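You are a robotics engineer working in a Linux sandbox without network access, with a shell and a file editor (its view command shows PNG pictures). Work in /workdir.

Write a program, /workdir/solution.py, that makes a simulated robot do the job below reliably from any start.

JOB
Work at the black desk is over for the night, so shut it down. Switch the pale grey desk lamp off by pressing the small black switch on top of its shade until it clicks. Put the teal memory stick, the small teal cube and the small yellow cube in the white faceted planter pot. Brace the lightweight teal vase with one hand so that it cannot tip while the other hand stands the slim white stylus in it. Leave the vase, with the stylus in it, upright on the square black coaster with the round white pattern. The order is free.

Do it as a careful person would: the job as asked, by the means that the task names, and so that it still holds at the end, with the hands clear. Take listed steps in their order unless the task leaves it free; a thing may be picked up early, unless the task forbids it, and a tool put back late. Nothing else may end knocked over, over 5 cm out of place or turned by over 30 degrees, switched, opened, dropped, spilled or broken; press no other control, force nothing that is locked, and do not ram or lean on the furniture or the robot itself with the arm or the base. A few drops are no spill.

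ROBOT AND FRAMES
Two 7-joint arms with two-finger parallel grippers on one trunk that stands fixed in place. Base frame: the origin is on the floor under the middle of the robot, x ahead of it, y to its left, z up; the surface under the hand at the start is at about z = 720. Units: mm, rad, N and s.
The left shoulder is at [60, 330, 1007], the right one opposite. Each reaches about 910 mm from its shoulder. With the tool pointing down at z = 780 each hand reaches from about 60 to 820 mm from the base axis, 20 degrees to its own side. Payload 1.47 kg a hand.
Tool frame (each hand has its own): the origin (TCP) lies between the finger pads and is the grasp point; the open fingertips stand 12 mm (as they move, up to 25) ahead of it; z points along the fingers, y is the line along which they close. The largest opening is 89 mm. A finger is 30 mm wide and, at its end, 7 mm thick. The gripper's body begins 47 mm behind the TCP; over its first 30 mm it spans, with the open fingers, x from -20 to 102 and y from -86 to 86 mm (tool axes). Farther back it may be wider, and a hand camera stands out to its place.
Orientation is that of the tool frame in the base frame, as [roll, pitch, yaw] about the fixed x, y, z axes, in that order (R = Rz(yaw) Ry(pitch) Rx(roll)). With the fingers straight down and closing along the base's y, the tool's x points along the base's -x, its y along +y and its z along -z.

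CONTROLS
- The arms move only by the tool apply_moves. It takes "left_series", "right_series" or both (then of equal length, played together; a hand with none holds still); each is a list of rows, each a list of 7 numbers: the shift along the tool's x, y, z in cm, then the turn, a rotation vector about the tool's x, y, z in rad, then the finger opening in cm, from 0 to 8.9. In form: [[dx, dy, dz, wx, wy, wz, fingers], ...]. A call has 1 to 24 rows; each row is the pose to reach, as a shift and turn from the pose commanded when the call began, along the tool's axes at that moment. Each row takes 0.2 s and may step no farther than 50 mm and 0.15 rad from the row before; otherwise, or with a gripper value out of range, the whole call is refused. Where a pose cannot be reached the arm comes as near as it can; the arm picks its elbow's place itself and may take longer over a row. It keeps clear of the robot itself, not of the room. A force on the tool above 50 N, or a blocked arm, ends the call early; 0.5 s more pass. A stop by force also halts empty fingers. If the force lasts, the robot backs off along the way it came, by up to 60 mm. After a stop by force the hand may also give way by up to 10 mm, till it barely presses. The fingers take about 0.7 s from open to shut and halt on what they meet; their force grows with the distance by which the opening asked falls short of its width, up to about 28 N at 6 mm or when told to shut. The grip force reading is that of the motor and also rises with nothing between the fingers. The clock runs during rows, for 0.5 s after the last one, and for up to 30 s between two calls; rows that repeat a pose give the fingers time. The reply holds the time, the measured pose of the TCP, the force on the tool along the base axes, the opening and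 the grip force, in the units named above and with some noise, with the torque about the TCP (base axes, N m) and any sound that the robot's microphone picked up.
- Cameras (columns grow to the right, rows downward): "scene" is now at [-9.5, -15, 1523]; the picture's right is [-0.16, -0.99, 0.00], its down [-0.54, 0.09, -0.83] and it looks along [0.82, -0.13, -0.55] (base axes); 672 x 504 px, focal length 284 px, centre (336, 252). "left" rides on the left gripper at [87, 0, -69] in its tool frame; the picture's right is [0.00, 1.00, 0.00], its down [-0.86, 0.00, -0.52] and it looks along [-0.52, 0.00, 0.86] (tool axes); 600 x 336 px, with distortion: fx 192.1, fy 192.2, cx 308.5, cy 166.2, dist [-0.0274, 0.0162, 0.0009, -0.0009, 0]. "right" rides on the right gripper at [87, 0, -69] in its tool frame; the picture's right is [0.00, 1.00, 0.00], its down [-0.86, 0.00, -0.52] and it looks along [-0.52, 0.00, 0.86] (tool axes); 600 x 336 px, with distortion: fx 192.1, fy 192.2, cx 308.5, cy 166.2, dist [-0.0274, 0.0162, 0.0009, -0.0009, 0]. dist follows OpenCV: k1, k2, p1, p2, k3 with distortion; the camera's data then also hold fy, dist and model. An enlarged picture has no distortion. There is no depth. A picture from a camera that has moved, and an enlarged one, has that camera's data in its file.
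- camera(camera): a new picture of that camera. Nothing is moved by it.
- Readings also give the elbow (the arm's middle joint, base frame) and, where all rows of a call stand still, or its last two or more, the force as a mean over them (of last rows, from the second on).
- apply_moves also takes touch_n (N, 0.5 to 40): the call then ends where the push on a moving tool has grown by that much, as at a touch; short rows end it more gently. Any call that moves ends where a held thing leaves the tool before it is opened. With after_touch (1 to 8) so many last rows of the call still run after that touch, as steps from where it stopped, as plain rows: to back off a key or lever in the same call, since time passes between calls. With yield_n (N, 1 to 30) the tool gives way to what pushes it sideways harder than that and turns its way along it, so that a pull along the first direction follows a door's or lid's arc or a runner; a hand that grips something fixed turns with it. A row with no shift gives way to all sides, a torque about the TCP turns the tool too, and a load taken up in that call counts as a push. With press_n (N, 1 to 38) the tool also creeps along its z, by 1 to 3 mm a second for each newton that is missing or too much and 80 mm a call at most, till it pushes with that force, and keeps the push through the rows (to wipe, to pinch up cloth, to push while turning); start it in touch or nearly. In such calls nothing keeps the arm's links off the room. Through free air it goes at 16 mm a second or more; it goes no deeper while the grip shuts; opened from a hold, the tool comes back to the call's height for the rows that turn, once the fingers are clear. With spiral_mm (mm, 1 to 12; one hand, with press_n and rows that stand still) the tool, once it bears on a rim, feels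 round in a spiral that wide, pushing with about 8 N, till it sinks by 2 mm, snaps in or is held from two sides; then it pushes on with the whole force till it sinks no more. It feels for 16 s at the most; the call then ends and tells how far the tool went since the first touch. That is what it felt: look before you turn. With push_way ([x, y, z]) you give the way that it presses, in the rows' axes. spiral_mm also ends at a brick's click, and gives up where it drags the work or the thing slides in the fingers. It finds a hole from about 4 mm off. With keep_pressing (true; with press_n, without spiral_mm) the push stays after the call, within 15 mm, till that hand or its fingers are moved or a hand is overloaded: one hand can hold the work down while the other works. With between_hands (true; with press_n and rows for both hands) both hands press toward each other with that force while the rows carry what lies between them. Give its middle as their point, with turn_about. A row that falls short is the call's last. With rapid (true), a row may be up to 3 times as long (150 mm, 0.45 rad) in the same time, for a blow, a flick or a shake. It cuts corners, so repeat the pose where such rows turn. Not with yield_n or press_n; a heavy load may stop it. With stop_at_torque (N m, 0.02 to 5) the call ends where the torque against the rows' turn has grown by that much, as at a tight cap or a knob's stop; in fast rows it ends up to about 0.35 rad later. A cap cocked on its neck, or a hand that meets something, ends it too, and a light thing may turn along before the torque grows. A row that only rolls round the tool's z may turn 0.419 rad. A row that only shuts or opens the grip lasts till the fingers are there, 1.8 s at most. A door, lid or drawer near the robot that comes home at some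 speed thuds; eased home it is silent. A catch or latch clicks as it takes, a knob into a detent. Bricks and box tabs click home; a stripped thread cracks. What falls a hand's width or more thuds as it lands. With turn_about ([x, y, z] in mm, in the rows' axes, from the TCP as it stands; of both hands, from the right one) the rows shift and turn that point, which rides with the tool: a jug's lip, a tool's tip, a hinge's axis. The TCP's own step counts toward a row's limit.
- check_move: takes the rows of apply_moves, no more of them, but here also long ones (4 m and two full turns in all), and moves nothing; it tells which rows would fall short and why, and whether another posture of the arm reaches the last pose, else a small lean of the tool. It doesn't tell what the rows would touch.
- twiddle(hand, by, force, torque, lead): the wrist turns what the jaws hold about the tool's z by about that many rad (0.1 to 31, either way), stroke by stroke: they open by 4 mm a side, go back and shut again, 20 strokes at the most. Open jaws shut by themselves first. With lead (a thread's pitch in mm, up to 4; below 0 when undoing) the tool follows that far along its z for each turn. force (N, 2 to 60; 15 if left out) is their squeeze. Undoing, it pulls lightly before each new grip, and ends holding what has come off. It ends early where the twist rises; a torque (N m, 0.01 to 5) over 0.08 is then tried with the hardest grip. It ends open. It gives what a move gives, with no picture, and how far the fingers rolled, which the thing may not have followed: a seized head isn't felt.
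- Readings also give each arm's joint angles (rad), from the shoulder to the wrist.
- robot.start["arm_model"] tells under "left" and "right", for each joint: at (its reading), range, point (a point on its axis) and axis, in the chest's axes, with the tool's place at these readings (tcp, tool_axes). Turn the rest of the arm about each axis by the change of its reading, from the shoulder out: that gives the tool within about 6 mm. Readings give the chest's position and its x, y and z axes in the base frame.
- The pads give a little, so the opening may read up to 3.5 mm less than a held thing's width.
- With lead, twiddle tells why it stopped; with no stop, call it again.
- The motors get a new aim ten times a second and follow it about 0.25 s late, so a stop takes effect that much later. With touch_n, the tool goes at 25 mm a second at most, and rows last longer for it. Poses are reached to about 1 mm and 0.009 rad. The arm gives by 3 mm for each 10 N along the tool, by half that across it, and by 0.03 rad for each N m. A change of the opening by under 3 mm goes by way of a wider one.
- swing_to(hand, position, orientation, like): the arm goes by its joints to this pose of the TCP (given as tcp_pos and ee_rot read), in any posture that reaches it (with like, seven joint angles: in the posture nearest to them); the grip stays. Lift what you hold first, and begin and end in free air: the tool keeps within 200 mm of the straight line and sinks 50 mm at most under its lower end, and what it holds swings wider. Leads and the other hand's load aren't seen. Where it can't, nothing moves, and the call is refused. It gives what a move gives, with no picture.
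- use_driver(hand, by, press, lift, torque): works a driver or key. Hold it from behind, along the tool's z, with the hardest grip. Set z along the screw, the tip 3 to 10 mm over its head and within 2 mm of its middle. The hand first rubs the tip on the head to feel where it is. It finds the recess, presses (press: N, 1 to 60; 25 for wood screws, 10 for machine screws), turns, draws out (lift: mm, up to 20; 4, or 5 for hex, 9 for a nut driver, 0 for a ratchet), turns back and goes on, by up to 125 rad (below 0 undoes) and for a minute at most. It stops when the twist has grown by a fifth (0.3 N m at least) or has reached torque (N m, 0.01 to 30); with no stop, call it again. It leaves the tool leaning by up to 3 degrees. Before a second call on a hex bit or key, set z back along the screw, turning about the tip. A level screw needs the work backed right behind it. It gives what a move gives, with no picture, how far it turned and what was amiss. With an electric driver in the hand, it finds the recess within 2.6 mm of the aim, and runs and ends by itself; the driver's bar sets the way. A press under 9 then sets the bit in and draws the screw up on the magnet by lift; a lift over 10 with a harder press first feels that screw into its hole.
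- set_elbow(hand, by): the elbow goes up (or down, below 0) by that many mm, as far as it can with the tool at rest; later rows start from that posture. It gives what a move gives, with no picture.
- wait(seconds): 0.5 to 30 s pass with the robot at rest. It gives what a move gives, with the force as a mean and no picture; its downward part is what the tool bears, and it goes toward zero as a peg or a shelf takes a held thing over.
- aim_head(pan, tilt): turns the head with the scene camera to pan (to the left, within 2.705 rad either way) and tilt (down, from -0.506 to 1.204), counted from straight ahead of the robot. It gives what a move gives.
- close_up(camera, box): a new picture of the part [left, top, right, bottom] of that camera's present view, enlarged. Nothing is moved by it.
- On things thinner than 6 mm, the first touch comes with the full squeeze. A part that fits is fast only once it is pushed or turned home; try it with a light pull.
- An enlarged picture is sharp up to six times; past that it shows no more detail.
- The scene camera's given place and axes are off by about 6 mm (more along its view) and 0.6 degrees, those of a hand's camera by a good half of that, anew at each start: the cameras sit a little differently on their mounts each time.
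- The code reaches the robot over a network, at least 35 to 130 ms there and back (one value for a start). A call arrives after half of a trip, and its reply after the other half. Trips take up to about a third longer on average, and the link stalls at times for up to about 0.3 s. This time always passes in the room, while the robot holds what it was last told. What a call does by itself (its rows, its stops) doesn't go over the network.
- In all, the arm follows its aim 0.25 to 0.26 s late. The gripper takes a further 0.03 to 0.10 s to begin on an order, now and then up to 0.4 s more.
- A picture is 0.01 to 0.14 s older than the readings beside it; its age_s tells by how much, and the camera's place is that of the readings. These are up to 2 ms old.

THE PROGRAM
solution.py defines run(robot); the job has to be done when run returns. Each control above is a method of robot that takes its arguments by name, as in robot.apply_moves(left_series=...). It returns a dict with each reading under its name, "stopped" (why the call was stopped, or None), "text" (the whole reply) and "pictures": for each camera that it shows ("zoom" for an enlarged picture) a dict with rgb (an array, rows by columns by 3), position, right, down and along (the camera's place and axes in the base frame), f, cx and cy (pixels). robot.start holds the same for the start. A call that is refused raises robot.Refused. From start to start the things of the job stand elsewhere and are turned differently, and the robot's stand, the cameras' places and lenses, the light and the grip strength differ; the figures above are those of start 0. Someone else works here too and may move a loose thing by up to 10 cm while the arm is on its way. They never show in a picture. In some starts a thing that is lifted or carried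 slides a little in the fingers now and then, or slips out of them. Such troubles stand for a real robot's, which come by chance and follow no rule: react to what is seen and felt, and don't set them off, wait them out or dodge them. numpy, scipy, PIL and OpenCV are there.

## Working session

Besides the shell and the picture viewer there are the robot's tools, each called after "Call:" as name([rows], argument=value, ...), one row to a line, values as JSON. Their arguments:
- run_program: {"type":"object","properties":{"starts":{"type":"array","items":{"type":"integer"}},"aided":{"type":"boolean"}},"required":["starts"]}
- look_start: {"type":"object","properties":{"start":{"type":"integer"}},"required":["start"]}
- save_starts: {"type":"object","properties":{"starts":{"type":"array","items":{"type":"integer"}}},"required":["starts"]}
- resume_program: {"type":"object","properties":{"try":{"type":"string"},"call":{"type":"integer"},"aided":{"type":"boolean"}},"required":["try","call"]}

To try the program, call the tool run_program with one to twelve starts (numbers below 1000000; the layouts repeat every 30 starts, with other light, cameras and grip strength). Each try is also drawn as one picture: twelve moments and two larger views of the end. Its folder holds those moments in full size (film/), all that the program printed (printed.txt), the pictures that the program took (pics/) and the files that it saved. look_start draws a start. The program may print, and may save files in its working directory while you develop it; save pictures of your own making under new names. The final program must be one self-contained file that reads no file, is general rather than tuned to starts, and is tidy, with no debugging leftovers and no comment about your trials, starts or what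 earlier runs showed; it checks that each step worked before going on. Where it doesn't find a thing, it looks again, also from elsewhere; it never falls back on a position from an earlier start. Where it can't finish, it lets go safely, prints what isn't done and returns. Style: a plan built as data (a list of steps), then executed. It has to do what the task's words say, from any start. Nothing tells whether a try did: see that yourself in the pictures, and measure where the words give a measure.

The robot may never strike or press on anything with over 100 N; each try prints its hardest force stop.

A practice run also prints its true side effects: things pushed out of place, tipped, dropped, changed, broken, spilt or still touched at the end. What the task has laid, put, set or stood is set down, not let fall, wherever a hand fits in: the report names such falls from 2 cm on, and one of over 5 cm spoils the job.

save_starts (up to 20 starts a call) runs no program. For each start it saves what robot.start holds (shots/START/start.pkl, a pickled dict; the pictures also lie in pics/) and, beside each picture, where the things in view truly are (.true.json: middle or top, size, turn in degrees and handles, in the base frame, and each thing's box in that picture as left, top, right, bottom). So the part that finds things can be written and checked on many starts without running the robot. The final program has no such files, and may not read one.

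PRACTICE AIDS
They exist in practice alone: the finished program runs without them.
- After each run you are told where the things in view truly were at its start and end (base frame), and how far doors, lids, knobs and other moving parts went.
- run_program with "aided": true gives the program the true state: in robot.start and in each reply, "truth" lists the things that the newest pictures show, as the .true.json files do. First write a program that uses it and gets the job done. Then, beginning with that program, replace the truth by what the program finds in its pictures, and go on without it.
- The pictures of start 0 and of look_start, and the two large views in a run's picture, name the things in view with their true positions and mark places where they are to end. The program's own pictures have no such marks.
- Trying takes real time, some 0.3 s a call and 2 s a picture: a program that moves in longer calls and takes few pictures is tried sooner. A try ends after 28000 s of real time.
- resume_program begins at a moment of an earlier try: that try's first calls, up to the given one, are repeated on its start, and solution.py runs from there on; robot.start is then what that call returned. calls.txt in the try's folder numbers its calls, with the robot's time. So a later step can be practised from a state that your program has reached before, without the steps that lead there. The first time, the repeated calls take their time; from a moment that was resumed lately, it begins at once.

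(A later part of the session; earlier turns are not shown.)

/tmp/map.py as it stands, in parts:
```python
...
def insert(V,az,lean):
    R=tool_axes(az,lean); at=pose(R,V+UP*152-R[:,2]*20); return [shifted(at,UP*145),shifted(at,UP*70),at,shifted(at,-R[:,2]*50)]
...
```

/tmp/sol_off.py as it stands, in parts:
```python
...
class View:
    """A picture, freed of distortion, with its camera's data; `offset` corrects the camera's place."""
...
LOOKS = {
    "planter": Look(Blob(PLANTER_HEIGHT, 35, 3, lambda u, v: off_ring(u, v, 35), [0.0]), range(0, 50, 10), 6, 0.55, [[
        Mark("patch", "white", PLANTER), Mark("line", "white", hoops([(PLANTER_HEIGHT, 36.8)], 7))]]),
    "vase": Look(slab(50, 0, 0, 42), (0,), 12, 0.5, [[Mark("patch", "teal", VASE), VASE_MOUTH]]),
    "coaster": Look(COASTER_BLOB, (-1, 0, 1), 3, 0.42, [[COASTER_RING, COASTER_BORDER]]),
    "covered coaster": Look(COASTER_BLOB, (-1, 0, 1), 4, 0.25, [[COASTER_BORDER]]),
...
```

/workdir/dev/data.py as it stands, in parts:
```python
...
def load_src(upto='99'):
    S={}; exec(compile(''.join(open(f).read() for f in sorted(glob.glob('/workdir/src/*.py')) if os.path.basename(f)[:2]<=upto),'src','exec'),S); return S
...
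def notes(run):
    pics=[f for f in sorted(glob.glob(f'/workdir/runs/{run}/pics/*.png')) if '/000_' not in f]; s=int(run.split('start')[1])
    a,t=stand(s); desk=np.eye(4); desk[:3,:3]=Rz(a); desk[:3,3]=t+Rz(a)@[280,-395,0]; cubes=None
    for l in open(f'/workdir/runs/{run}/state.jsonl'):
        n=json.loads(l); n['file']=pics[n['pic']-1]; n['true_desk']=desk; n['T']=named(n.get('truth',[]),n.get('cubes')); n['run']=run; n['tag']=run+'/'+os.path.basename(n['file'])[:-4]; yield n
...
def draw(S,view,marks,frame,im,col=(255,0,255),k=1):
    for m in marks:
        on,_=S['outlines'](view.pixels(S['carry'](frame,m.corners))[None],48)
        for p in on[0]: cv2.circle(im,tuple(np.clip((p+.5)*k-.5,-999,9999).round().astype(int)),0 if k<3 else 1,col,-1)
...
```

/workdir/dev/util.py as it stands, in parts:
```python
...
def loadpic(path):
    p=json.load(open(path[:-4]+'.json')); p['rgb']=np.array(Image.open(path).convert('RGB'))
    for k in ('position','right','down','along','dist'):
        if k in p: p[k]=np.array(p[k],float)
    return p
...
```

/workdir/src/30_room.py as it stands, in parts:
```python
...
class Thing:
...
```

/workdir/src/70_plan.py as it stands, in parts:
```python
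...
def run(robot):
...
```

```bash
cd /workdir; cat > dev/lg.sh <<'EOF'
#!/bin/bash
# brief log: lg.sh run [all]
f=/workdir/runs/$1/printed.txt
if [ -n "$2" ]; then grep -v "MOVED stylus" $f | sed -e 's/ q=\[[^]]*\]//; s/stopped in row \([0-9]*\) (\(right\|left\) hand): the force on the tool changed by as much.*/TOUCH \1/; s/np.True_/T/; s/np.False_/F/; s/array//g' | cut -c1-${3:-200}
else grep -v "MOVED stylus\|apply [lr]\|== park\| pic [0-9]" $f | sed -e 's/       seek//g; s/np.True_/T/; s/np.False_/F/; s/array//g; s/printed //g; s/memory //g; s/\.0\([],]\)/\1/g; s/ lead y .*//' | cut -c1-420; fi
EOF
chmod +x dev/lg.sh; dev/lg.sh 012_start31
```

```text
    >> calibrate [3.3 3.  1.3]
    >> calibrate [ 0.5 -2.7  0. ]
    >> find_desk (([ 224.5, -343.3,    0. ]), -0.3)
== switch_lamp_off
    >> sight_switch 1
    >> sight_switch 1
    >> align_desk (([ 699.5, -197.9, 1421.4]), ([ 228.6, -343.2,    0. ]), ([4.1, 0.1, 0. ]), [{'name': 'desk lamp switch', 'centre': [701, -197, 1421], 'handles': [[700, -197, 1423]], 'moves': 'slides', 'axis': [0.36, 0.21, -0.91], 'now': -0, 'shut_open': [0, 2]}])
       posture off by 0.12
    >> lamp_glow 0.895
    >> lamp_glow 0.685
== stow teal cube
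 vase 0.98 planter 0.95 coaster 0.96 stylus 0.92 yellow cube 0.89 teal cube 0.94 stick 0.93    >> survey vase [405, -206] 0 err [-0.1, 3.4] -0; planter [492, -85] -4 err [-0.8, 1.6] -0; coaster [589, -159] 0 err [-1.4, 1.5] -0; stylus [297, -42] 9 err [0.9, 1.8] 0; yellow cube [274, -177] 53 err [1.3, 3.6] -1; teal cube [298, 41] 56 err [2, 1.7] -0; stick [413, 8] 11 err [2.9, 1.3] -0 stowed []
== pick teal cube  
 vase 0.27 planter 0.41 teal cube 0.94    >> glance teal cube [296, 38] 56 err [-0.1, -1.4] 0
 vase 0.86 planter 0.76    >> glance planter [492, -87] -5 err [-0.6, -0.1] 0
    >> seen_in_planter (T, [('planter', [492, -87, 752], 0), ('test cube', [491, -87, 735], 0), ('test cube', [273, -181, 731], 0)])
== stow yellow cube
== pick yellow cube  
 vase 0.20 planter 0.77 yellow cube 0.87    >> glance yellow cube [273, -180] 53 err [0.4, 0.7] -1
 vase 0.25 planter 0.82    >> glance planter [491, -87] -4 err [-0.9, 0.5] -0
    >> seen_in_planter (T, [('planter', [492, -87, 752], 0), ('test cube', [491, -87, 735], 0), ('test cube', [492, -87, 757], 0)])
== stow stick
== pick stick  
== pick stick  
 vase 0.12 planter 0.22 stick 0.97    >> glance stick [411, 6] 13 err [1.1, -0.9] 2
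== put_aside
== pick stick  
 vase 0.25 planter 0.14 stick 0.96    >> glance stick [289, -126] 159 err [1.6, -0] 0
 vase 0.41 planter 0.73    >> glance planter [492, -88] -3 err [-0.3, -1.4] -0
    >> seen_in_planter (T, [('stick', [492, -88, 772], 0), ('planter', [492, -87, 752], 0)])
== stand_stylus
== carry_vase [ 354. -269.  720.]
  [73] t=168.8 (16+22s) swing r0 [464, -98.1, 848.1] F=[0.7, -0.3, -0.8] w=25.0 q=[0.5, 0.2, -0, 2.2, 0, 0.8, 0.2]  
  [74] t=170.1 (0+3s) swing r0 [464.2, -98, 848.2] F=[-0.4, 0.3, -0.1] w=25.0 q=[1.1, 0.2, -0.6, 2.2, 0.1, 0.8, 0.1]  
 planter 0.46 vase 0.95    >> glance vase [404, -208] 0 err [-1.2, 0.6] -0
== pick stylus  
 vase 0.73 planter 0.23 stylus 0.97    >> glance stylus [296, -43] 9 err [-0.4, 0.6] 0
== brace_vase 
  [100] t=236.3 (0+4s) swing l0 [257.8, 256.1, 1017.7] F=[-0.1, -0.5, 0.8] w=40.2 q=[0.9, -0.1, -0.4, 2.1, -0.1, 2.1, -1.8]  
  [101] t=237.6 (0+4s) swing l0 [257.9, 256, 1017.7] F=[0.4, 0.9, 0.1] w=40.2 q=[0.3, -0.1, 0.1, 2.1, -0.1, 2.1, -1.8]  
  [102] t=238.9 (0+3s) swing l0 [257.8, 256, 1017.8] F=[-1, 0.6, -0.5] w=40.2 q=[0, -0.1, 0.4, 2.1, -0.1, 2.1, -1.8]  
       posture off by 0.22
       posture off by 0.13
 planter 0.23 vase 0.92    >> glance vase [355, -271] 0 err [0.7, -1.1] -0
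== lower_stylus [-140.   -0.   53.] [-1. -0.  0.]
    >> sight_stylus (([ 353.8, -271.5,  840. ]), 'tip', ([-139.8,   -0.3,   53.2]), ([-139.8,   -0.3,   53.2]), 'down', ([-0.98, -0.  ,  0.21]), ([-0.98, -0.  ,  0.21]), 'middle', ([ 353.9, -269.5,  950.6]), [('vase', [354, -272, 780], 0), ('stylus', [354, -270, 950], 90)])
    >> seen_in_vase (T, [('vase', [354, -272, 780], 0), ('stylus', [356, -266, 807], 93)])
== carry_vase [ 589. -159.  724.]
 planter 0.12 vase 0.75    >> glance vase [354, -270] 0 err [0.1, 1.8] -0
 planter 0.00 coaster 0.00    >> glance coaster NOT SEEN
 vase 0.86 planter 0.97 coaster 0.50 stylus 0.91 yellow cube 0.24 teal cube 0.32 stick 0.43    >> survey vase [592, -160] 0 err [0.3, 0.1] -0; planter [492, -86] -4 err [-0.3, 0.9] -0; coaster [589, -158] 0 err [-0.9, 2] 0; stylus [725, -0] 179 err [131.4, 154.8] -58 BAD stowed ['stick', 'teal cube', 'yellow cube']
== stand_stylus
== carry_vase [ 284. -199.  720.]
 planter 0.61 vase 0.78    >> glance vase [591, -160] 0 err [-0.8, -0.3] -0
== pick stylus  
== pick stylus  
== pick stylus  
== pick stylus  
Setback: the right hand has no room to take the stylus.
== recover
 vase 0.89 planter 0.96 coaster 0.96 stylus 0.46 yellow cube 0.25 teal cube 0.42 stick 0.42    >> survey vase [287, -195] 0 err [0.5, 3.9] 0; planter [492, -86] -4 err [-0.3, 1.2] 0; coaster [589, -159] 0 err [-1.4, 1.5] -0 stowed ['stick', 'teal cube', 'yellow cube']
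== stand_stylus
 vase 0.90 planter 0.96 coaster 0.96 stylus 0.46 yellow cube 0.24 teal cube 0.43 stick 0.43    >> survey vase [287, -195] 0 err [0.7, 4] 0; planter [492, -86] -4 err [-0.3, 1.2] 0; coaster [589, -159] 0 err [-1.4, 1.5] -0 stowed ['stick', 'teal cube', 'yellow cube']
 stylus 0.68    >> scan vase [287, -195] 0 err [0.7, 4] 0; planter [492, -86] -4 err [-0.3, 1.2] 0; coaster [589, -159] 0 err [-1.4, 1.5] -0
       posture off by 0.14
 stylus 0.64    >> scan vase [287, -195] 0 err [0.7, 4] 0; planter [492, -86] -4 err [-0.3, 1.2] 0; coaster [589, -159] 0 err [-1.4, 1.5] -0
 stylus 0.62    >> scan vase [287, -195] 0 err [0.7, 4] 0; planter [492, -86] -4 err [-0.3, 1.2] 0; coaster [589, -159] 0 err [-1.4, 1.5] -0
 stylus 0.49    >> scan vase [287, -195] 0 err [0.7, 4] 0; planter [492, -86] -4 err [-0.3, 1.2] 0; coaster [589, -159] 0 err [-1.4, 1.5] -0
 stylus 0.77    >> scan vase [287, -195] 0 err [0.7, 4] 0; planter [492, -86] -4 err [-0.3, 1.2] 0; coaster [589, -159] 0 err [-1.4, 1.5] -0; stylus [296, -19] 5 err [5.6, 178] -15 BAD
== pick stylus  
== pick stylus  
== pick stylus  
 vase 0.55 planter 0.15 stylus 0.68    >> glance stylus NOT SEEN
Setback: the stylus is not where it was.
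== recover
 vase 0.89 planter 0.97 coaster 0.96 stylus 0.45 yellow cube 0.23 teal cube 0.42 stick 0.42    >> survey vase [287, -195] 0 err [0.9, 3.9] 0; planter [492, -86] -4 err [-0.1, 1.2] 0; coaster [589, -159] 0 err [-1.4, 1.3] -0 stowed ['stick', 'teal cube', 'yellow cube']
== stand_stylus
 vase 0.89 planter 0.97 coaster 0.96 stylus 0.45 yellow cube 0.23 teal cube 0.42 stick 0.43    >> survey vase [287, -195] 0 err [0.9, 3.7] 0; planter [492, -86] -4 err [-0.3, 1.2] -0; coaster [589, -159] 0 err [-1.4, 1.5] -0 stowed ['stick', 'teal cube', 'yellow cube']
 stylus 0.61    >> scan vase [287, -195] 0 err [0.9, 3.7] 0; planter [492, -86] -4 err [-0.3, 1.2] -0; coaster [589, -159] 0 err [-1.4, 1.5] -0
 stylus 0.65    >> scan vase [287, -195] 0 err [0.9, 3.7] 0; planter [492, -86] -4 err [-0.3, 1.2] -0; coaster [589, -159] 0 err [-1.4, 1.5] -0
 stylus 0.48    >> scan vase [287, -195] 0 err [0.9, 3.7] 0; planter [492, -86] -4 err [-0.3, 1.2] -0; coaster [589, -159] 0 err [-1.4, 1.5] -0
 stylus 0.71    >> scan vase [287, -195] 0 err [0.9, 3.7] 0; planter [492, -86] -4 err [-0.3, 1.2] -0; coaster [589, -159] 0 err [-1.4, 1.5] -0
 stylus 0.74    >> scan vase [287, -195] 0 err [0.9, 3.7] 0; planter [492, -86] -4 err [-0.3, 1.2] -0; coaster [589, -159] 0 err [-1.4, 1.5] -0
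Setback: not to be found: stylus.
== recover
       posture off by 0.10
 vase 0.90 planter 0.96 coaster 0.96 stylus 0.86 yellow cube 0.24 teal cube 0.41 stick 0.43    >> survey vase [287, -196] 0 err [0.5, 3.5] 0; planter [492, -86] -4 err [-0.1, 1.1] -0; coaster [589, -159] -0 err [-1.2, 1.5] -0; stylus [736, 0] 179 err [445.6, 197.1] -21 BAD stowed ['stick', 'teal cube', 'yellow cube']
== carry_vase [ 589. -159.  724.]
 planter 0.80 vase 0.81    >> glance vase [284, -199] 0 err [-2.1, -0.2] 0
 planter 0.12 coaster 0.70    >> glance coaster [588, -161] -1 err [-2, -0.9] -0
 vase 0.90 planter 0.96 coaster 0.56 stylus 0.44 yellow cube 0.25 teal cube 0.42 stick 0.42    >> survey vase [589, -161] 0 err [0.8, 0.6] 0; planter [492, -86] -4 err [-0.1, 1.2] -0; coaster [589, -158] 1 err [-1.5, 1.8] -0 stowed ['stick', 'teal cube', 'yellow cube']
== stand_stylus
 vase 0.89 planter 0.96 coaster 0.55 stylus 0.44 yellow cube 0.24 teal cube 0.42 stick 0.42    >> survey vase [589, -162] 0 err [0.8, 0.1] 0; planter [492, -86] -4 err [-0.3, 1.2] 0; coaster [589, -158] 0 err [-1, 2.1] 0 stowed ['stick', 'teal cube', 'yellow cube']
 stylus 0.65    >> scan vase [589, -162] 0 err [0.8, 0.1] 0; planter [492, -86] -4 err [-0.3, 1.2] 0; coaster [589, -158] 0 err [-1, 2.1] 0
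 stylus 0.75    >> scan vase [589, -162] 0 err [0.8, 0.1] 0; planter [492, -86] -4 err [-0.3, 1.2] 0; coaster [589, -158] 0 err [-1, 2.1] 0; stylus [281, -16] 2 err [-312.2, 148.1] -1 BAD
== carry_vase [ 354. -269.  720.]
 planter 0.54 vase 0.83    >> glance vase [587, -163] 0 err [-0.7, -1] 0
== pick stylus  
 vase 0.54 planter 0.12 stylus 0.68    >> glance stylus NOT SEEN
Setback: the stylus is not where it was.
== recover
 vase 0.92 planter 0.97 coaster 0.96 stylus 0.91 yellow cube 0.23 teal cube 0.56 stick 0.51    >> survey vase [352, -266] 0 err [0.1, 4.1] 0; planter [492, -86] -4 err [-0.3, 1.1] 0; coaster [589, -159] -0 err [-1.4, 1.3] -0; stylus [734, -0] 179 err [378.4, 272.8] 24 BAD stowed ['stick', 'teal cube', 'yellow cube']
== stand_stylus
== pick stylus  
== pick stylus  
== pick stylus  
== pick stylus  
Setback: the right hand has no room to take the stylus.
== recover
 vase 0.91 planter 0.97 coaster 0.96 stylus 0.46 yellow cube 0.23 teal cube 0.56 stick 0.51    >> survey vase [352, -266] 0 err [0.4, 4.1] 0; planter [492, -86] -4 err [-0.3, 1.2] 0; coaster [589, -159] 0 err [-1.4, 1.5] -0 stowed ['stick', 'teal cube', 'yellow cube']
== stand_stylus
 vase 0.92 planter 0.96 coaster 0.96 stylus 0.46 yellow cube 0.24 teal cube 0.54 stick 0.50    >> survey vase [352, -266] 0 err [0.2, 4.5] 0; planter [492, -86] -4 err [-0.3, 1.2] 0; coaster [589, -159] 0 err [-1.4, 1.5] -0 stowed ['stick', 'teal cube', 'yellow cube']
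 stylus 0.71    >> scan vase [352, -266] 0 err [0.2, 4.5] 0; planter [492, -86] -4 err [-0.3, 1.2] 0; coaster [589, -159] 0 err [-1.4, 1.5] -0
 stylus 0.79    >> scan vase [352, -266] 0 err [0.2, 4.5] 0; planter [492, -86] -4 err [-0.3, 1.2] 0; coaster [589, -159] 0 err [-1.4, 1.5] -0; stylus [346, -14] 4 err [-10, 259.2] 29 BAD
== carry_vase [ 285. -164.  720.]
 planter 0.16 vase 0.86    >> glance vase [351, -269] 0 err [-0.7, 0.8] 0
== pick stylus  
== pick stylus  
== pick stylus  
 vase 0.67 planter 0.13 stylus 0.73    >> glance stylus NOT SEEN
Setback: the stylus is not where it was.
== recover
 vase 0.91 planter 0.97 coaster 0.96 stylus 0.92 yellow cube 0.24 teal cube 0.43 stick 0.43    >> survey vase [287, -162] 0 err [0.7, 4.1] 0; planter [492, -86] -5 err [-0.1, 1.1] 0; coaster [589, -159] -0 err [-1.2, 1.3] -0; stylus [729, -0] 179 err [440.4, 168.8] 23 BAD stowed ['stick', 'teal cube', 'yellow cube']
== carry_vase [ 589. -159.  724.]
 planter 0.85 vase 0.85    >> glance vase [284, -166] 0 err [-1.5, -0] 0
 planter 0.27 coaster 0.91    >> glance coaster [589, -161] 0 err [-1.2, -0.6] -0
 vase 0.88 planter 0.96 coaster 0.49 stylus 0.45 yellow cube 0.24 teal cube 0.42 stick 0.42    >> survey vase [592, -160] 0 err [1.5, 0.8] 0; planter [492, -86] -4 err [-0.1, 1.2] 0; coaster [589, -158] 0 err [-1, 2.2] 0 stowed ['stick', 'teal cube', 'yellow cube']
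Not done: stand the stylus in the braced vase.
```

```bash
cd /workdir && cat /tmp/off_all.txt | cut -c1-300
```

```text
1 ok sim 206 cpu 65 calls 130 swings 1 {'gap': -4.3, 'lead': 3.0, 'strain': 0.3} short 0 ['', '[ 320. -200.  720.]'] []
5 ok sim 178 cpu 41 calls 112 swings 0 {'gap': 16.7, 'lead': -8.1, 'strain': 0.1} short 0 ['[ 370. -110.  720.]'] []
6 ok sim 178 cpu 58 calls 113 swings 0 {'gap': 18.1, 'lead': 9.8, 'strain': 0.0} short 0 ['[475. -10. 720.]'] []
8 ok sim 151 cpu 51 calls 100 swings 0 {'gap': 16.5, 'lead': 23.1, 'strain': 0.2} short 0 [] []
9 ok sim 181 cpu 63 calls 115 swings 0 {'gap': 18.6, 'lead': 16.8, 'strain': 0.5} short 0 ['[320. -60. 720.]'] []
10 ok sim 163 cpu 63 calls 103 swings 0 {'gap': -5.4, 'lead': 21.9, 'strain': 0.0} short 0 [] []
11 ok sim 181 cpu 76 calls 115 swings 1 {'gap': 8.1, 'lead': -14.0, 'strain': 0.1} short 0 ['[ 440. -320.  720.]'] []
12 ok sim 174 cpu 73 calls 114 swings 0 {'gap': 14.8, 'lead': 2.4, 'strain': 0.1} short 0 ['[405. -10. 720.]'] []
13 ok sim 175 cpu 73 calls 114 swings 0 {'gap': 7.9, 'lead': -3.9, 'strain': 0.2} short 0 ['[390. -10. 720.]'] []
14 ok sim 154 cpu 61 calls 100 swings 0 {'gap': 15.5, 'lead': -12.5, 'strain': 0.1} short 0 [] []
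16 ok sim 174 cpu 78 calls 113 swings 0 {'gap': 16.7, 'lead': 4.5, 'strain': 0.4} short 0 ['[370. -60. 720.]'] []
17 ok sim 193 cpu 97 calls 125 swings 0 {'gap': -4.3, 'lead': -10.5, 'strain': 0.9} short 1 ['', '[ 440. -150.  720.]'] []
18 ok sim 177 cpu 92 calls 115 swings 0 {'gap': -5.4, 'lead': -4.4, 'strain': 0.4} short 0 ['[ 285. -235.  720.]'] []
19 ok sim 184 cpu 56 calls 115 swings 0 {'gap': 6.2, 'lead': -14.8, 'strain': 0.7} short 0 ['[ 405. -220.  720.]'] []
20 ok sim 212 cpu 143 calls 155 swings 0 {'gap': -7.9, 'lead': -26.0, 'strain': 0.2} short 0 ['[ 536. -115.  724.]'] ['Setback: the memory stick is never where it was last seen.', 'Setback: the memory stick is never where it was last seen.', 'Setback: the memory stick is never where it was last seen
21 ok sim 188 cpu 83 calls 115 swings 1 {'gap': 16.9, 'lead': -11.4, 'strain': 0.3} short 0 ['[ 405. -110.  720.]'] []
22 ok sim 193 cpu 71 calls 119 swings 2 {'gap': 11.9, 'lead': -4.9, 'strain': 0.6} short 0 ['[ 285. -195.  720.]'] []
23 ok sim 190 cpu 87 calls 117 swings 1 {'gap': 8.8, 'lead': -24.2, 'strain': 0.5} short 0 ['[285. -10. 720.]'] []
24 ok sim 186 cpu 54 calls 118 swings 4 {'gap': 16.0, 'lead': 4.3, 'strain': 0.1} short 0 ['[405. -60. 720.]'] []
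25 ok sim 175 cpu 78 calls 116 swings 2 {'gap': 12.7, 'lead': 9.6, 'strain': 0.2} short 0 ['[425. -60. 720.]'] []
26 ok sim 183 cpu 55 calls 113 swings 0 {'gap': 12.5, 'lead': 1.6, 'strain': 0.1} short 0 ['[ 320. -250.  720.]'] []
27 ok sim 184 cpu 52 calls 113 swings 0 {'gap': 8.5, 'lead': 16.1, 'strain': 0.1} short 0 ['[285. -10. 720.]'] []
28 ok sim 178 cpu 51 calls 114 swings 0 {'gap': 18.1, 'lead': 3.8, 'strain': 0.1} short 0 ['[ 355. -270.  720.]'] []
29 ok sim 175 cpu 47 calls 115 swings 0 {'gap': -18.2, 'lead': -16.2, 'strain': 0.0} short 0 ['[ 417. -417.  720.]'] []
30 ok sim 168 cpu 50 calls 113 swings 0 {'gap': 23.3, 'lead': 9.1, 'strain': 0.3} short 0 ['[ 335. -110.  720.]'] ['move teal cube [ 302. -164.] [ 360. -176.]', 'Setback: the right hand did not arrive: the held thing left the tool.']
31 ok sim 207 cpu 63 calls 129 swings 0 {'gap': -4.2, 'lead': 6.0, 'strain': 0.3} short 0 ['', '[ 355. -270.  720.]'] ['slip memory stick [ 320. -130.] [ 348. -119.]', 'Setback: the right hand did not arrive: the held thing left the tool.', 'move stylus [296. -44.] [386. -32.]']
32 ok sim 198 cpu 73 calls 135 swings 1 {'gap': -5.0, 'lead': -0.7, 'strain': 0.3} short 0 ['[285. -60. 720.]', ''] ['move stylus [404. -10.] [475.  27.]', 'Setback: the right hand has no room to take the stylus.', 'move stylus [475.  27.] [433. -57.]']
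33 ok sim 184 cpu 47 calls 121 swings 1 {'gap': 19.2, 'lead': 1.7, 'strain': 0.7} short 0 ['[ 440. -110.  720.]'] ['move memory stick [346.  -4.] [390.  12.]', 'move stylus [ 321. -220.] [ 327. -165.]']
34 ok sim 172 cpu 71 calls 109 swings 0 {'gap': 12.5, 'lead': -22.7, 'strain': 0.1} short 0 [] ['move teal cube [311.  88.] [365.  78.]', 'Setback: the right hand has no room to take the yellow cube.']
35 ok sim 190 cpu 45 calls 119 swings 0 {'gap': 16.7, 'lead': -8.1, 'strain': 0.1} short 0 ['[ 440. -110.  720.]'] ['move teal cube [ 313. -211.] [ 354. -239.]', 'move stylus [ 502. -211.] [ 466. -181.]']
36 ok sim 174 cpu 68 calls 113 swings 0 {'gap': 15.1, 'lead': 9.8, 'strain': 0.0} short 0 ['[475. -10. 720.]'] ['move memory stick [413.  98.] [477.  96.]', 'move vase [ 510. -228.] [ 577. -218.]']
37 ok sim 200 cpu 86 calls 140 swings 1 {'gap': -5.0, 'lead': 14.1, 'strain': 0.0} short 0 ['[370. -10. 720.]', ''] ['slip memory stick [ 474. -123.] [ 418. -103.]', 'Setback: the right hand did not arrive: the held thing left the tool.', 'move vase [ 392. -244.] [ 319. -195.]', 'move vase [370. -10
38 ok sim 185 cpu 80 calls 114 swings 0 {'gap': 16.5, 'lead': 29.0, 'strain': 0.1} short 0 [] ['move memory stick [408. -46.] [471. -76.]', 'slip stylus [ 290. -110.] [ 343. -102.]', 'Setback: the right hand did not arrive: the held thing left the tool.']
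39 ok sim 180 cpu 70 calls 118 swings 0 {'gap': 22.8, 'lead': 16.8, 'strain': 0.2} short 0 ['[320. -60. 720.]'] ['move vase [ 437. -230.] [ 485. -294.]', 'move vase [320. -60.] [318.  -7.]']
40 ok sim 155 cpu 62 calls 102 swings 0 {'gap': -2.0, 'lead': 3.8, 'strain': 0.4} short 0 [] ['move stylus [ 394. -105.] [362. -64.]']
41 ok sim 180 cpu 72 calls 115 swings 1 {'gap': 8.1, 'lead': -14.0, 'strain': 0.2} short 0 ['[ 370. -110.  720.]'] []
42 ok sim 176 cpu 65 calls 113 swings 0 {'gap': 18.3, 'lead': 2.5, 'strain': 0.1} short 0 ['[370. -10. 720.]'] []
43 ok sim 169 cpu 74 calls 110 swings 0 {'gap': 3.9, 'lead': -12.5, 'strain': 0.1} short 0 ['[390. -10. 720.]'] ['Setback: the right hand did not arrive: the held thing left the tool.', 'move vase [390. -10.] [329.   4.]']
44 ok sim 213 cpu 105 calls 143 swings 0 {'gap': 13.3, 'lead': -12.8, 'strain': 0.2} short 0 ['[ 640. -410.  724.]', '[ 370. -450.  720.]'] ['move teal cube [ 432. -247.] [ 338. -218.]', 'Setback: the right hand did not arrive: the held thing left the tool.']
45 ok sim 182 cpu 66 calls 115 swings 0 {'gap': 16.8, 'lead': 15.1, 'strain': 0.2} short 0 ['[335. -60. 720.]'] []
46 ok sim 188 cpu 99 calls 124 swings 0 {'gap': 16.6, 'lead': -5.8, 'strain': 0.1} short 0 ['[405. -60. 720.]'] ['slip teal cube [565. -27.] [565.  30.]', 'Setback: the right hand did not arrive: the held thing left the tool.', 'Setback: the right hand has no room to take the teal cube.', 'Setback: 
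47 ok sim 185 cpu 82 calls 125 swings 0 {'gap': -4.3, 'lead': -3.4, 'strain': 0.1} short 0 ['', '[545.  25. 720.]'] ['move memory stick [439. -76.] [393. -98.]', 'move vase [545.  25.] [577. -50.]']
48 ok sim 169 cpu 57 calls 115 swings 0 {'gap': 18.0, 'lead': 23.5, 'strain': 0.0} short 0 ['[320.  45. 720.]'] ['move vase [ 510. -278.] [ 466. -253.]']
49 ok sim 146 cpu 51 calls 99 swings 0 {'gap': -5.4, 'lead': 3.9, 'strain': 0.2} short 0 [] []
50 ok sim 217 cpu 89 calls 136 swings 2 {'gap': -4.3, 'lead': 11.8, 'strain': 0.3} short 0 ['', '[ 320. -235.  720.]'] ['move vase [ 477. -309.] [ 547. -239.]', 'move stylus [ 315. -156.] [ 374. -143.]']
51 ok sim 185 cpu 83 calls 118 swings 3 {'gap': 19.1, 'lead': 24.3, 'strain': 0.0} short 0 ['[ 405. -110.  720.]'] ['move vase [ 466. -278.] [ 504. -315.]', 'move vase [ 405. -110.] [431. -46.]']
52 ok sim 221 cpu 106 calls 140 swings 0 {'gap': 12.0, 'lead': -4.7, 'strain': 0.3} short 0 ['[ 285. -265.  720.]', '[ 390. -160.  720.]'] ['move vase [ 406. -316.] [ 442. -291.]', 'slip stylus [ 324. -270.] [ 346. -295.]', 'Setback: the right hand did not arrive: the held thing left the tool.']
53 ok sim 263 cpu 94 calls 155 swings 0 {'gap': 16.1, 'lead': -4.4, 'strain': 0.2} short 0 ['', '', '[285. -45. 720.]'] ['move teal cube [290.  51.] [360.   9.]', 'move memory stick [360.  87.] [370.  43.]', 'slip memory stick [492.  42.] [438.  66.]', 'Setback: the right hand did not arrive: the he
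54 ok sim 188 cpu 37 calls 119 swings 3 {'gap': 16.5, 'lead': 4.8, 'strain': 0.1} short 0 ['[405. -60. 720.]'] ['move memory stick [399. -77.] [ 397. -125.]', 'move vase [ 485. -261.] [ 404. -223.]']
55 ok sim 172 cpu 64 calls 106 swings 0 {'gap': 17.7, 'lead': -10.4, 'strain': 0.1} short 0 [] ['move planter [ 473. -175.] [ 470. -105.]', 'move memory stick [344. -49.] [427.   4.]']
56 ok sim 172 cpu 36 calls 110 swings 1 {'gap': 12.5, 'lead': 1.6, 'strain': 0.2} short 0 ['[ 320. -110.  720.]'] ['Setback: the right hand did not arrive: the held thing left the tool.']
57 ok sim 185 cpu 70 calls 117 swings 0 {'gap': 8.6, 'lead': 15.7, 'strain': 0.1} short 0 ['[285. -10. 720.]'] ['move stylus [ 323. -176.] [ 389. -145.]']
58 ok sim 186 cpu 56 calls 118 swings 0 {'gap': 19.3, 'lead': 16.2, 'strain': 0.1} short 0 ['[390. -60. 720.]'] ['move teal cube [241. 145.] [286. 128.]']
59 ok sim 178 cpu 59 calls 118 swings 0 {'gap': -18.2, 'lead': -16.2, 'strain': 0.0} short 0 ['[ 417. -417.  720.]'] ['move memory stick [ 495. -168.] [ 593. -164.]', 'move memory stick [ 593. -164.] [ 604. -209.]']
```

```bash
cd /workdir && dev/lg.sh 012_start4 | cut -c1-330; dev/lg.sh 012_start7 | cut -c1-330
```

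```text
    >> calibrate [ 2.8  3.5 -0.4]
    >> calibrate [ 7.7  1.8 -6. ]
    >> find_desk (([ 285.9, -297.7,    0. ]), 0.2)
== switch_lamp_off
    >> sight_switch 1
    >> sight_switch 1
    >> align_desk (([ 749.4, -147.9, 1424.9]), ([ 280. , -297.8,    0. ]), ([-5.9, -0.1,  0. ]), [{'name': 'desk lamp switch', 'centre': [751, -147, 1421], 'handles': [[750, -147, 1423]], 'moves': 'slides', 'axis': [0.36, 0.21, -0.91], 'now': -0, 'shut_open': [0, 2]}])
    >> lamp_glow 0.9
    >> lamp_glow 0.655
== stow teal cube
 vase 0.98 planter 0.95 coaster 0.85 stylus 0.96 yellow cube 0.70 teal cube 0.95 stick 0.98    >> survey vase [468, -222] 0 err [0.9, -5.2] 0; planter [564, -45] 38 err [0.6, -4.6] -0; coaster [675, -0] 85 err [2.8, -3.3] -0; stylus [410, -71] 92 err [0.3, -5.8] -0; yellow cube [602, 45] 74 err [2.8, -1.9] 5; teal cube [309, 84]
== pick teal cube  
       posture off by 0.17
 vase 0.02 planter 0.14 teal cube 0.93    >> glance teal cube [314, 87] 9 err [2.8, -0.8] -1
 vase 0.50 planter 0.89    >> glance planter [564, -41] 39 err [1.3, -1] -0
    >> seen_in_planter (T, [('planter', [563, -40, 752], 0), ('test cube', [561, -40, 735], 0), ('test cube', [599, 47, 731], 0)])
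== stow yellow cube
== pick yellow cube  
 vase 0.00 planter 0.75 yellow cube 0.71    >> glance yellow cube [599, 49] 59 err [-0.1, 1.9] -10
== pick yellow cube  
Setback: the right hand has no room to take the yellow cube.
== recover
 vase 0.98 planter 0.96 coaster 0.85 stylus 0.96 yellow cube 0.70 teal cube 0.44 stick 0.98    >> survey vase [468, -222] 0 err [0.7, -5.2] 0; planter [564, -45] 37 err [0.6, -4.6] -0; coaster [675, -0] 85 err [2.8, -3.1] 0; stylus [410, -71] 92 err [0.3, -5.5] -0; yellow cube [602, 45] 75 err [2.6, -2.1] 6; stick [313, -84] 118
== stow yellow cube
== pick yellow cube  
 vase 0.18 planter 0.71 yellow cube 0.72    >> glance yellow cube [599, 48] 61 err [0.2, 1.3] -8
 vase 0.03 planter 0.79    >> glance planter [562, -41] 39 err [-0.5, -0.6] -0
    >> seen_in_planter (T, [('planter', [563, -40, 752], 0), ('test cube', [561, -40, 735], 0), ('test cube', [561, -42, 757], 0)])
== stow stick
== pick stick  
 vase 0.14 planter 0.09 stick 0.96    >> glance stick [314, -78] 117 err [-0.4, 1] 0
 vase 0.93 planter 0.76    >> glance planter [564, -41] 38 err [1.2, -1] 0
    >> seen_in_planter (T, [('stick', [566, -40, 772], 0), ('planter', [563, -40, 752], 0)])
== stand_stylus
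== carry_vase [334. -13. 720.]
 planter 0.55 vase 0.96    >> glance vase [468, -217] 0 err [0.7, -0.2] 0
== pick stylus  
 vase 0.30 planter 0.76 stylus 1.00    >> glance stylus [410, -67] 92 err [0.1, -1.5] -0
== brace_vase 
 planter 0.85 vase 0.95    >> glance vase [336, -12] 0 err [0.5, 0.4] 0
== lower_stylus [-142.    0.   55.] [-1.  0.  0.]
    >> sight_stylus (([336.7, -11.8, 840. ]), 'tip', ([-1.415e+02,  1.000e-01,  5.530e+01]), ([-1.451e+02,  1.000e-01,  5.620e+01]), 'down', ([-0.98,  0.  ,  0.21]), ([-0.98,  0.  ,  0.2 ]), 'middle', ([334. , -10.3, 946.1]), [('vase', [336, -12, 780], 0), ('stylus', [334, -11, 948], 90)])
    >> seen_in_vase (T, [('vase', [336, -12, 780], 0), ('stylus', [336, -11, 807], 90)])
== carry_vase [675.  -0. 724.]
 planter 0.81 vase 0.85    >> glance vase [337, -12] 0 err [1, -0.4] 0
 planter 0.14 coaster 0.00    >> glance coaster NOT SEEN
 vase 0.80 planter 0.97 coaster 0.25 stylus 0.44 yellow cube 0.23 teal cube 0.42 stick 0.41    >> survey vase [680, -3] 0 err [6.2, -3.5] -0; planter [564, -44] 38 err [0.6, -4.4] -0 stowed ['stick', 'stylus', 'teal cube', 'yellow cube']
 vase 0.81 planter 0.97 coaster 0.24 stylus 0.44 yellow cube 0.20 teal cube 0.42 stick 0.41    >> survey vase [680, -3] 0 err [6, -3.5] -0; planter [564, -44] 37 err [0.6, -4.4] -0 stowed ['stick', 'stylus', 'teal cube', 'yellow cube']
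 coaster 0.15    >> scan vase [680, -3] 0 err [6, -3.5] -0; planter [564, -44] 37 err [0.6, -4.4] -0
 coaster 0.13    >> scan vase [680, -3] 0 err [6, -3.5] -0; planter [564, -44] 37 err [0.6, -4.4] -0
 coaster -0.05    >> scan vase [680, -3] 0 err [6, -3.5] -0; planter [564, -44] 37 err [0.6, -4.4] -0
 coaster 0.37    >> scan vase [680, -3] 0 err [6, -3.5] -0; planter [564, -44] 37 err [0.6, -4.4] -0; coaster [673, 6] 87 err [0.8, 3.4] 0
 vase 0.80 planter 0.97 coaster 0.24 stylus 0.43 yellow cube 0.22 teal cube 0.43 stick 0.40    >> survey vase [680, -3] 0 err [6.2, -3.5] -0; planter [564, -44] 38 err [0.6, -4.4] -0 stowed ['stick', 'stylus', 'teal cube', 'yellow cube']
 vase 0.81 planter 0.97 coaster 0.21 stylus 0.43 yellow cube 0.22 teal cube 0.42 stick 0.40    >> survey vase [680, -3] 0 err [6, -3.5] -0; planter [564, -45] 37 err [0.6, -4.6] -0 stowed ['stick', 'stylus', 'teal cube', 'yellow cube']
 coaster 0.25    >> scan vase [680, -3] 0 err [6, -3.5] -0; planter [564, -45] 37 err [0.6, -4.6] -0; coaster [672, -5] 86 err [-0.2, -7.9] 0
== carry_vase [672.  -5. 724.]
 planter 0.45 vase 0.73    >> glance vase [676, 1] 0 err [1.5, 0.7] -0
 planter 0.01 coaster 0.00    >> glance coaster NOT SEEN
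 vase 0.89 planter 0.94 coaster 0.28 stylus 0.80 yellow cube 0.21 teal cube 0.42 stick 0.40    >> survey vase [678, -9] 0 err [6.8, -2.7] -0; planter [564, -45] 38 err [0.6, -4.6] -0; coaster [674, 2] 81 err [1.5, -1.4] 0; stylus [689, 51] 3 err [17.1, 56.5] 80 BAD stowed ['stick', 'teal cube', 'yellow cube']
== stand_stylus
== carry_vase [439. -12. 720.]
 planter 0.38 vase 0.84    >> glance vase [672, -5] 0 err [1.4, 0.7] -0
== pick stylus  
== pick stylus  
== pick stylus  
== pick stylus  
Setback: the right hand has no room to take the stylus.
== recover
 vase 0.83 planter 0.94 coaster 0.85 stylus 0.44 yellow cube 0.21 teal cube 0.43 stick 0.42    >> survey vase [438, -18] 0 err [-0.8, -4.2] -0; planter [564, -45] 38 err [0.6, -4.6] 0; coaster [675, -1] 86 err [2.8, -3.5] -0 stowed ['stick', 'teal cube', 'yellow cube']
== stand_stylus
 vase 0.83 planter 0.94 coaster 0.85 stylus 0.44 yellow cube 0.20 teal cube 0.43 stick 0.42    >> survey vase [438, -18] 0 err [-1, -4.2] -0; planter [564, -45] 39 err [0.6, -4.6] 0; coaster [675, -1] 86 err [2.8, -3.5] -0 stowed ['stick', 'teal cube', 'yellow cube']
 stylus 0.44    >> scan vase [438, -18] 0 err [-1, -4.2] -0; planter [564, -45] 39 err [0.6, -4.6] 0; coaster [675, -1] 86 err [2.8, -3.5] -0
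 stylus 0.13    >> scan vase [438, -18] 0 err [-1, -4.2] -0; planter [564, -45] 39 err [0.6, -4.6] 0; coaster [675, -1] 86 err [2.8, -3.5] -0
 stylus 0.33    >> scan vase [438, -18] 0 err [-1, -4.2] -0; planter [564, -45] 39 err [0.6, -4.6] 0; coaster [675, -1] 86 err [2.8, -3.5] -0
 stylus 0.39    >> scan vase [438, -18] 0 err [-1, -4.2] -0; planter [564, -45] 39 err [0.6, -4.6] 0; coaster [675, -1] 86 err [2.8, -3.5] -0
 stylus 0.85    >> scan vase [438, -18] 0 err [-1, -4.2] -0; planter [564, -45] 39 err [0.6, -4.6] 0; coaster [675, -1] 86 err [2.8, -3.5] -0; stylus [627, -8] 158 err [194.2, 3.7] -15 BAD
== pick stylus  
== pick stylus  
 vase 0.18 planter 0.86 stylus 0.45    >> glance stylus NOT SEEN
Setback: the stylus is not where it was.
== recover
 vase 0.83 planter 0.95 coaster 0.86 stylus 0.43 yellow cube 0.22 teal cube 0.42 stick 0.41    >> survey vase [438, -18] 0 err [-0.8, -4.2] -0; planter [564, -45] 39 err [0.6, -4.8] 0; coaster [675, -0] 85 err [2.8, -3.3] 0 stowed ['stick', 'teal cube', 'yellow cube']
== stand_stylus
 vase 0.83 planter 0.95 coaster 0.85 stylus 0.43 yellow cube 0.22 teal cube 0.42 stick 0.40    >> survey vase [438, -18] 0 err [-0.6, -4] -0; planter [564, -45] 39 err [0.6, -4.6] 0; coaster [675, -0] 85 err [2.8, -3.3] -0 stowed ['stick', 'teal cube', 'yellow cube']
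 stylus 0.48    >> scan vase [438, -18] 0 err [-0.6, -4] -0; planter [564, -45] 39 err [0.6, -4.6] 0; coaster [675, -0] 85 err [2.8, -3.3] -0
 stylus 0.74    >> scan vase [438, -18] 0 err [-0.6, -4] -0; planter [564, -45] 39 err [0.6, -4.6] 0; coaster [675, -0] 85 err [2.8, -3.3] -0
 stylus 0.28    >> scan vase [438, -18] 0 err [-0.6, -4] -0; planter [564, -45] 39 err [0.6, -4.6] 0; coaster [675, -0] 85 err [2.8, -3.3] -0
 stylus 0.48    >> scan vase [438, -18] 0 err [-0.6, -4] -0; planter [564, -45] 39 err [0.6, -4.6] 0; coaster [675, -0] 85 err [2.8, -3.3] -0
 stylus 0.87    >> scan vase [438, -18] 0 err [-0.6, -4] -0; planter [564, -45] 39 err [0.6, -4.6] 0; coaster [675, -0] 85 err [2.8, -3.3] -0; stylus [644, -15] 157 err [211.2, -3.4] -16 BAD
== pick stylus  
== pick stylus  
 vase 0.14 planter 0.79 stylus 0.47    >> glance stylus NOT SEEN
Setback: the stylus is not where it was.
== recover
 vase 0.83 planter 0.95 coaster 0.85 stylus 0.43 yellow cube 0.22 teal cube 0.43 stick 0.40    >> survey vase [438, -18] 0 err [-0.8, -4.2] -0; planter [564, -45] 39 err [0.6, -4.8] 0; coaster [675, -0] 85 err [2.8, -3.3] -0 stowed ['stick', 'teal cube', 'yellow cube']
== carry_vase [675.  -0. 724.]
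 planter 0.89 vase 0.79    >> glance vase [439, -14] 0 err [-0.4, -0.1] -0
 planter 0.13 coaster 0.42    >> glance coaster [673, 3] 85 err [1.3, -0.1] 0
 vase 0.89 planter 0.97 coaster 0.22 stylus 0.83 yellow cube 0.21 teal cube 0.41 stick 0.40    >> survey vase [680, -1] 0 err [6.8, -3.4] -0; planter [564, -44] 38 err [0.6, -4.4] -0; stylus [707, 51] 3 err [34.1, 48.2] -41 BAD stowed ['stick', 'teal cube', 'yellow cube']
 vase 0.90 planter 0.97 coaster 0.24 stylus 0.84 yellow cube 0.21 teal cube 0.42 stick 0.41    >> survey vase [680, -1] 0 err [7.2, -3.4] -0; planter [564, -45] 38 err [0.6, -4.6] 0; stylus [707, 51] 3 err [33.8, 48.2] -41 BAD stowed ['stick', 'teal cube', 'yellow cube']
 coaster 0.38    >> scan vase [680, -1] 0 err [7.2, -3.4] -0; planter [564, -45] 38 err [0.6, -4.6] 0; stylus [707, 51] 3 err [33.8, 48.2] -41 BAD; coaster [674, 3] 86 err [1.8, -0.3] -0
 vase 0.89 planter 0.97 coaster 0.22 stylus 0.84 yellow cube 0.19 teal cube 0.42 stick 0.41    >> survey vase [680, -2] 0 err [6.8, -4.2] -0; planter [564, -45] 38 err [0.6, -4.6] 0; stylus [711, 51] 3 err [37.8, 48.5] -41 BAD stowed ['stick', 'teal cube', 'yellow cube']
Not done: stand the stylus in the braced vase; leave the vase on the coaster.
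    >> calibrate [ 0.8  1.7 -2.2]
    >> calibrate [ 1.6  1.7 -0.7]
    >> find_desk (([ 277.1, -296.1,    0. ]), 0.1)
== switch_lamp_off
    >> sight_switch 1
    >> sight_switch 1
    >> align_desk (([ 751.6, -146.5, 1420.4]), ([ 281.9, -295.4,    0. ]), ([4.8, 0.7, 0. ]), [{'name': 'desk lamp switch', 'centre': [751, -147, 1421], 'handles': [[750, -147, 1423]], 'moves': 'slides', 'axis': [0.36, 0.21, -0.91], 'now': -0, 'shut_open': [0, 2]}])
    >> lamp_glow 0.887
    >> lamp_glow 0.657
== stow teal cube
       posture off by 0.12
 vase 0.98 planter 0.94 coaster 0.99 stylus 0.99 yellow cube 0.78 teal cube 0.97 stick 0.94    >> survey vase [394, -245] 0 err [1.5, -0.9] -0; planter [490, -150] 6 err [1.3, -0.6] -0; coaster [635, -34] 80 err [1.3, -0.9] -0; stylus [452, 33] 94 err [2.3, 0.6] 0; yellow cube [296, 70] 35 err [2.7, -1] 1; teal cube [357, -94] 6
== pick teal cube  
 vase 0.24 planter 0.86 teal cube 0.96    >> glance teal cube [355, -93] 62 err [-0.2, -0] -0
 vase 0.54 planter 0.93    >> glance planter [488, -150] 5 err [-0.9, -0.8] 0
    >> seen_in_planter (T, [('planter', [489, -149, 752], 0), ('test cube', [487, -149, 735], 0), ('test cube', [293, 71, 731], 0)])
== stow yellow cube
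== pick yellow cube  
 vase 0.32 planter 0.10 yellow cube 0.88    >> glance yellow cube [291, 72] 32 err [-1.8, 0.7] -2
 vase 0.90 planter 0.96    >> glance planter [488, -149] 5 err [-1.3, -0.4] 0
    >> seen_in_planter (T, [('planter', [489, -149, 752], 0), ('test cube', [487, -149, 735], 0), ('test cube', [490, -150, 757], 0)])
== stow stick
== pick stick  
 vase 0.02 planter 0.18 stick 0.96    >> glance stick [345, -21] 158 err [-2.7, 0.6] -0
 vase 0.29 planter 0.88    >> glance planter [488, -148] 5 err [-1.3, 1.5] 0
    >> seen_in_planter (T, [('stick', [489, -150, 772], 0), ('planter', [489, -149, 752], 0)])
== stand_stylus
== pick stylus  
== pick stylus  
 vase 0.00 planter 0.19 stylus 1.00    >> glance stylus [450, 32] 94 err [0.3, 0.1] 0
== put_aside
== pick stylus  
 vase 0.55 planter 0.39 stylus 0.98    >> glance stylus [411, -47] -0 err [5.2, -0.7] -0
== brace_vase 
 planter 0.86 vase 0.96    >> glance vase [393, -244] 0 err [0.9, 0.3] -0
== lower_stylus [-141.    0.   55.] [-1.  0.  0.]
    >> sight_stylus (([ 391.8, -243.5,  840. ]), 'tip', ([-141. ,    0.4,   55.3]), ([-135.5,    0.4,   54.5]), 'down', ([-0.98,  0.01,  0.21]), ([-0.98,  0.01,  0.22]), 'middle', ([ 393.2, -244.3,  957.1]), [('vase', [393, -244, 780], 0), ('stylus', [393, -245, 957], 90)])
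    >> seen_in_vase (T, [('vase', [393, -244, 780], 0), ('stylus', [392, -250, 807], 89)])
== carry_vase [635. -34. 724.]
 planter 0.80 vase 0.88    >> glance vase [392, -243] 0 err [-1, 1.2] 0
 planter 0.83 coaster 0.07    >> glance coaster NOT SEEN
 vase 0.91 planter 0.96 coaster 0.75 stylus 0.43 yellow cube 0.24 teal cube 0.43 stick 0.41    >> survey vase [641, -37] 0 err [4.3, -1.7] -0; planter [490, -149] 5 err [1, -0.4] -0; coaster [636, -34] 80 err [1.5, -0.7] -0 stowed ['stick', 'stylus', 'teal cube', 'yellow cube']
The desk is shut down.
```

```bash
cd /workdir && cat > /tmp/f1.py <<'EOF'
import sys; sys.path.insert(0,'/workdir/dev')
from data import *
S=load_src('55'); globals().update(S)
T=[]
for run in('012_start31','012_start4'):
    k=0
    for n in notes(run):
        if n['what'][0] in('survey','scan') and 'stylus' in n['things'] and math.dist(n['things']['stylus'][:2],n['T'].get('stylus',{'centre':[0,0]})['centre'][:2])>20:
            v=View(loadpic(n['file'])); im=v.rgb.clip(0,255).astype(np.uint8); t=n['things']['stylus']
            if n['what'][0]=='survey': v.position+=np.array([4,0,0])*(run[-2:]=='31')
            draw(S,v,LOOKS['stylus'].guises[0],Thing('stylus',t[:3],t[3]).frame,im); print(n['tag'],im.shape); k+=1
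            if k in(1,2,4): T.append(cv2.resize(im,(900,int(900*im.shape[0]/im.shape[1]))))
H=max(t.shape[0] for t in T); T=[np.pad(t,((0,H-t.shape[0]),(0,0),(0,0))) for t in T]; T+=[T[0]*0]*(len(T)%2)
cv2.imwrite('/workdir/pics/m.png',np.vstack([np.hstack(T[i:i+2]) for i in range(0,len(T),2)])[...,::-1])
EOF
python3 /tmp/f1.py
```

```text
012_start31/170_zoom (504, 672, 3)
012_start31/203_right (336, 600, 3)
012_start31/226_zoom (504, 672, 3)
012_start31/251_right (336, 600, 3)
012_start31/273_zoom (504, 672, 3)
012_start31/280_right (336, 600, 3)
012_start31/301_zoom (504, 672, 3)
012_start4/185_zoom (504, 672, 3)
012_start4/218_right (336, 600, 3)
012_start4/237_right (336, 600, 3)
012_start4/262_zoom (504, 672, 3)
012_start4/263_zoom (504, 672, 3)
012_start4/266_right (336, 600, 3)
012_start4/268_zoom (504, 672, 3)
```

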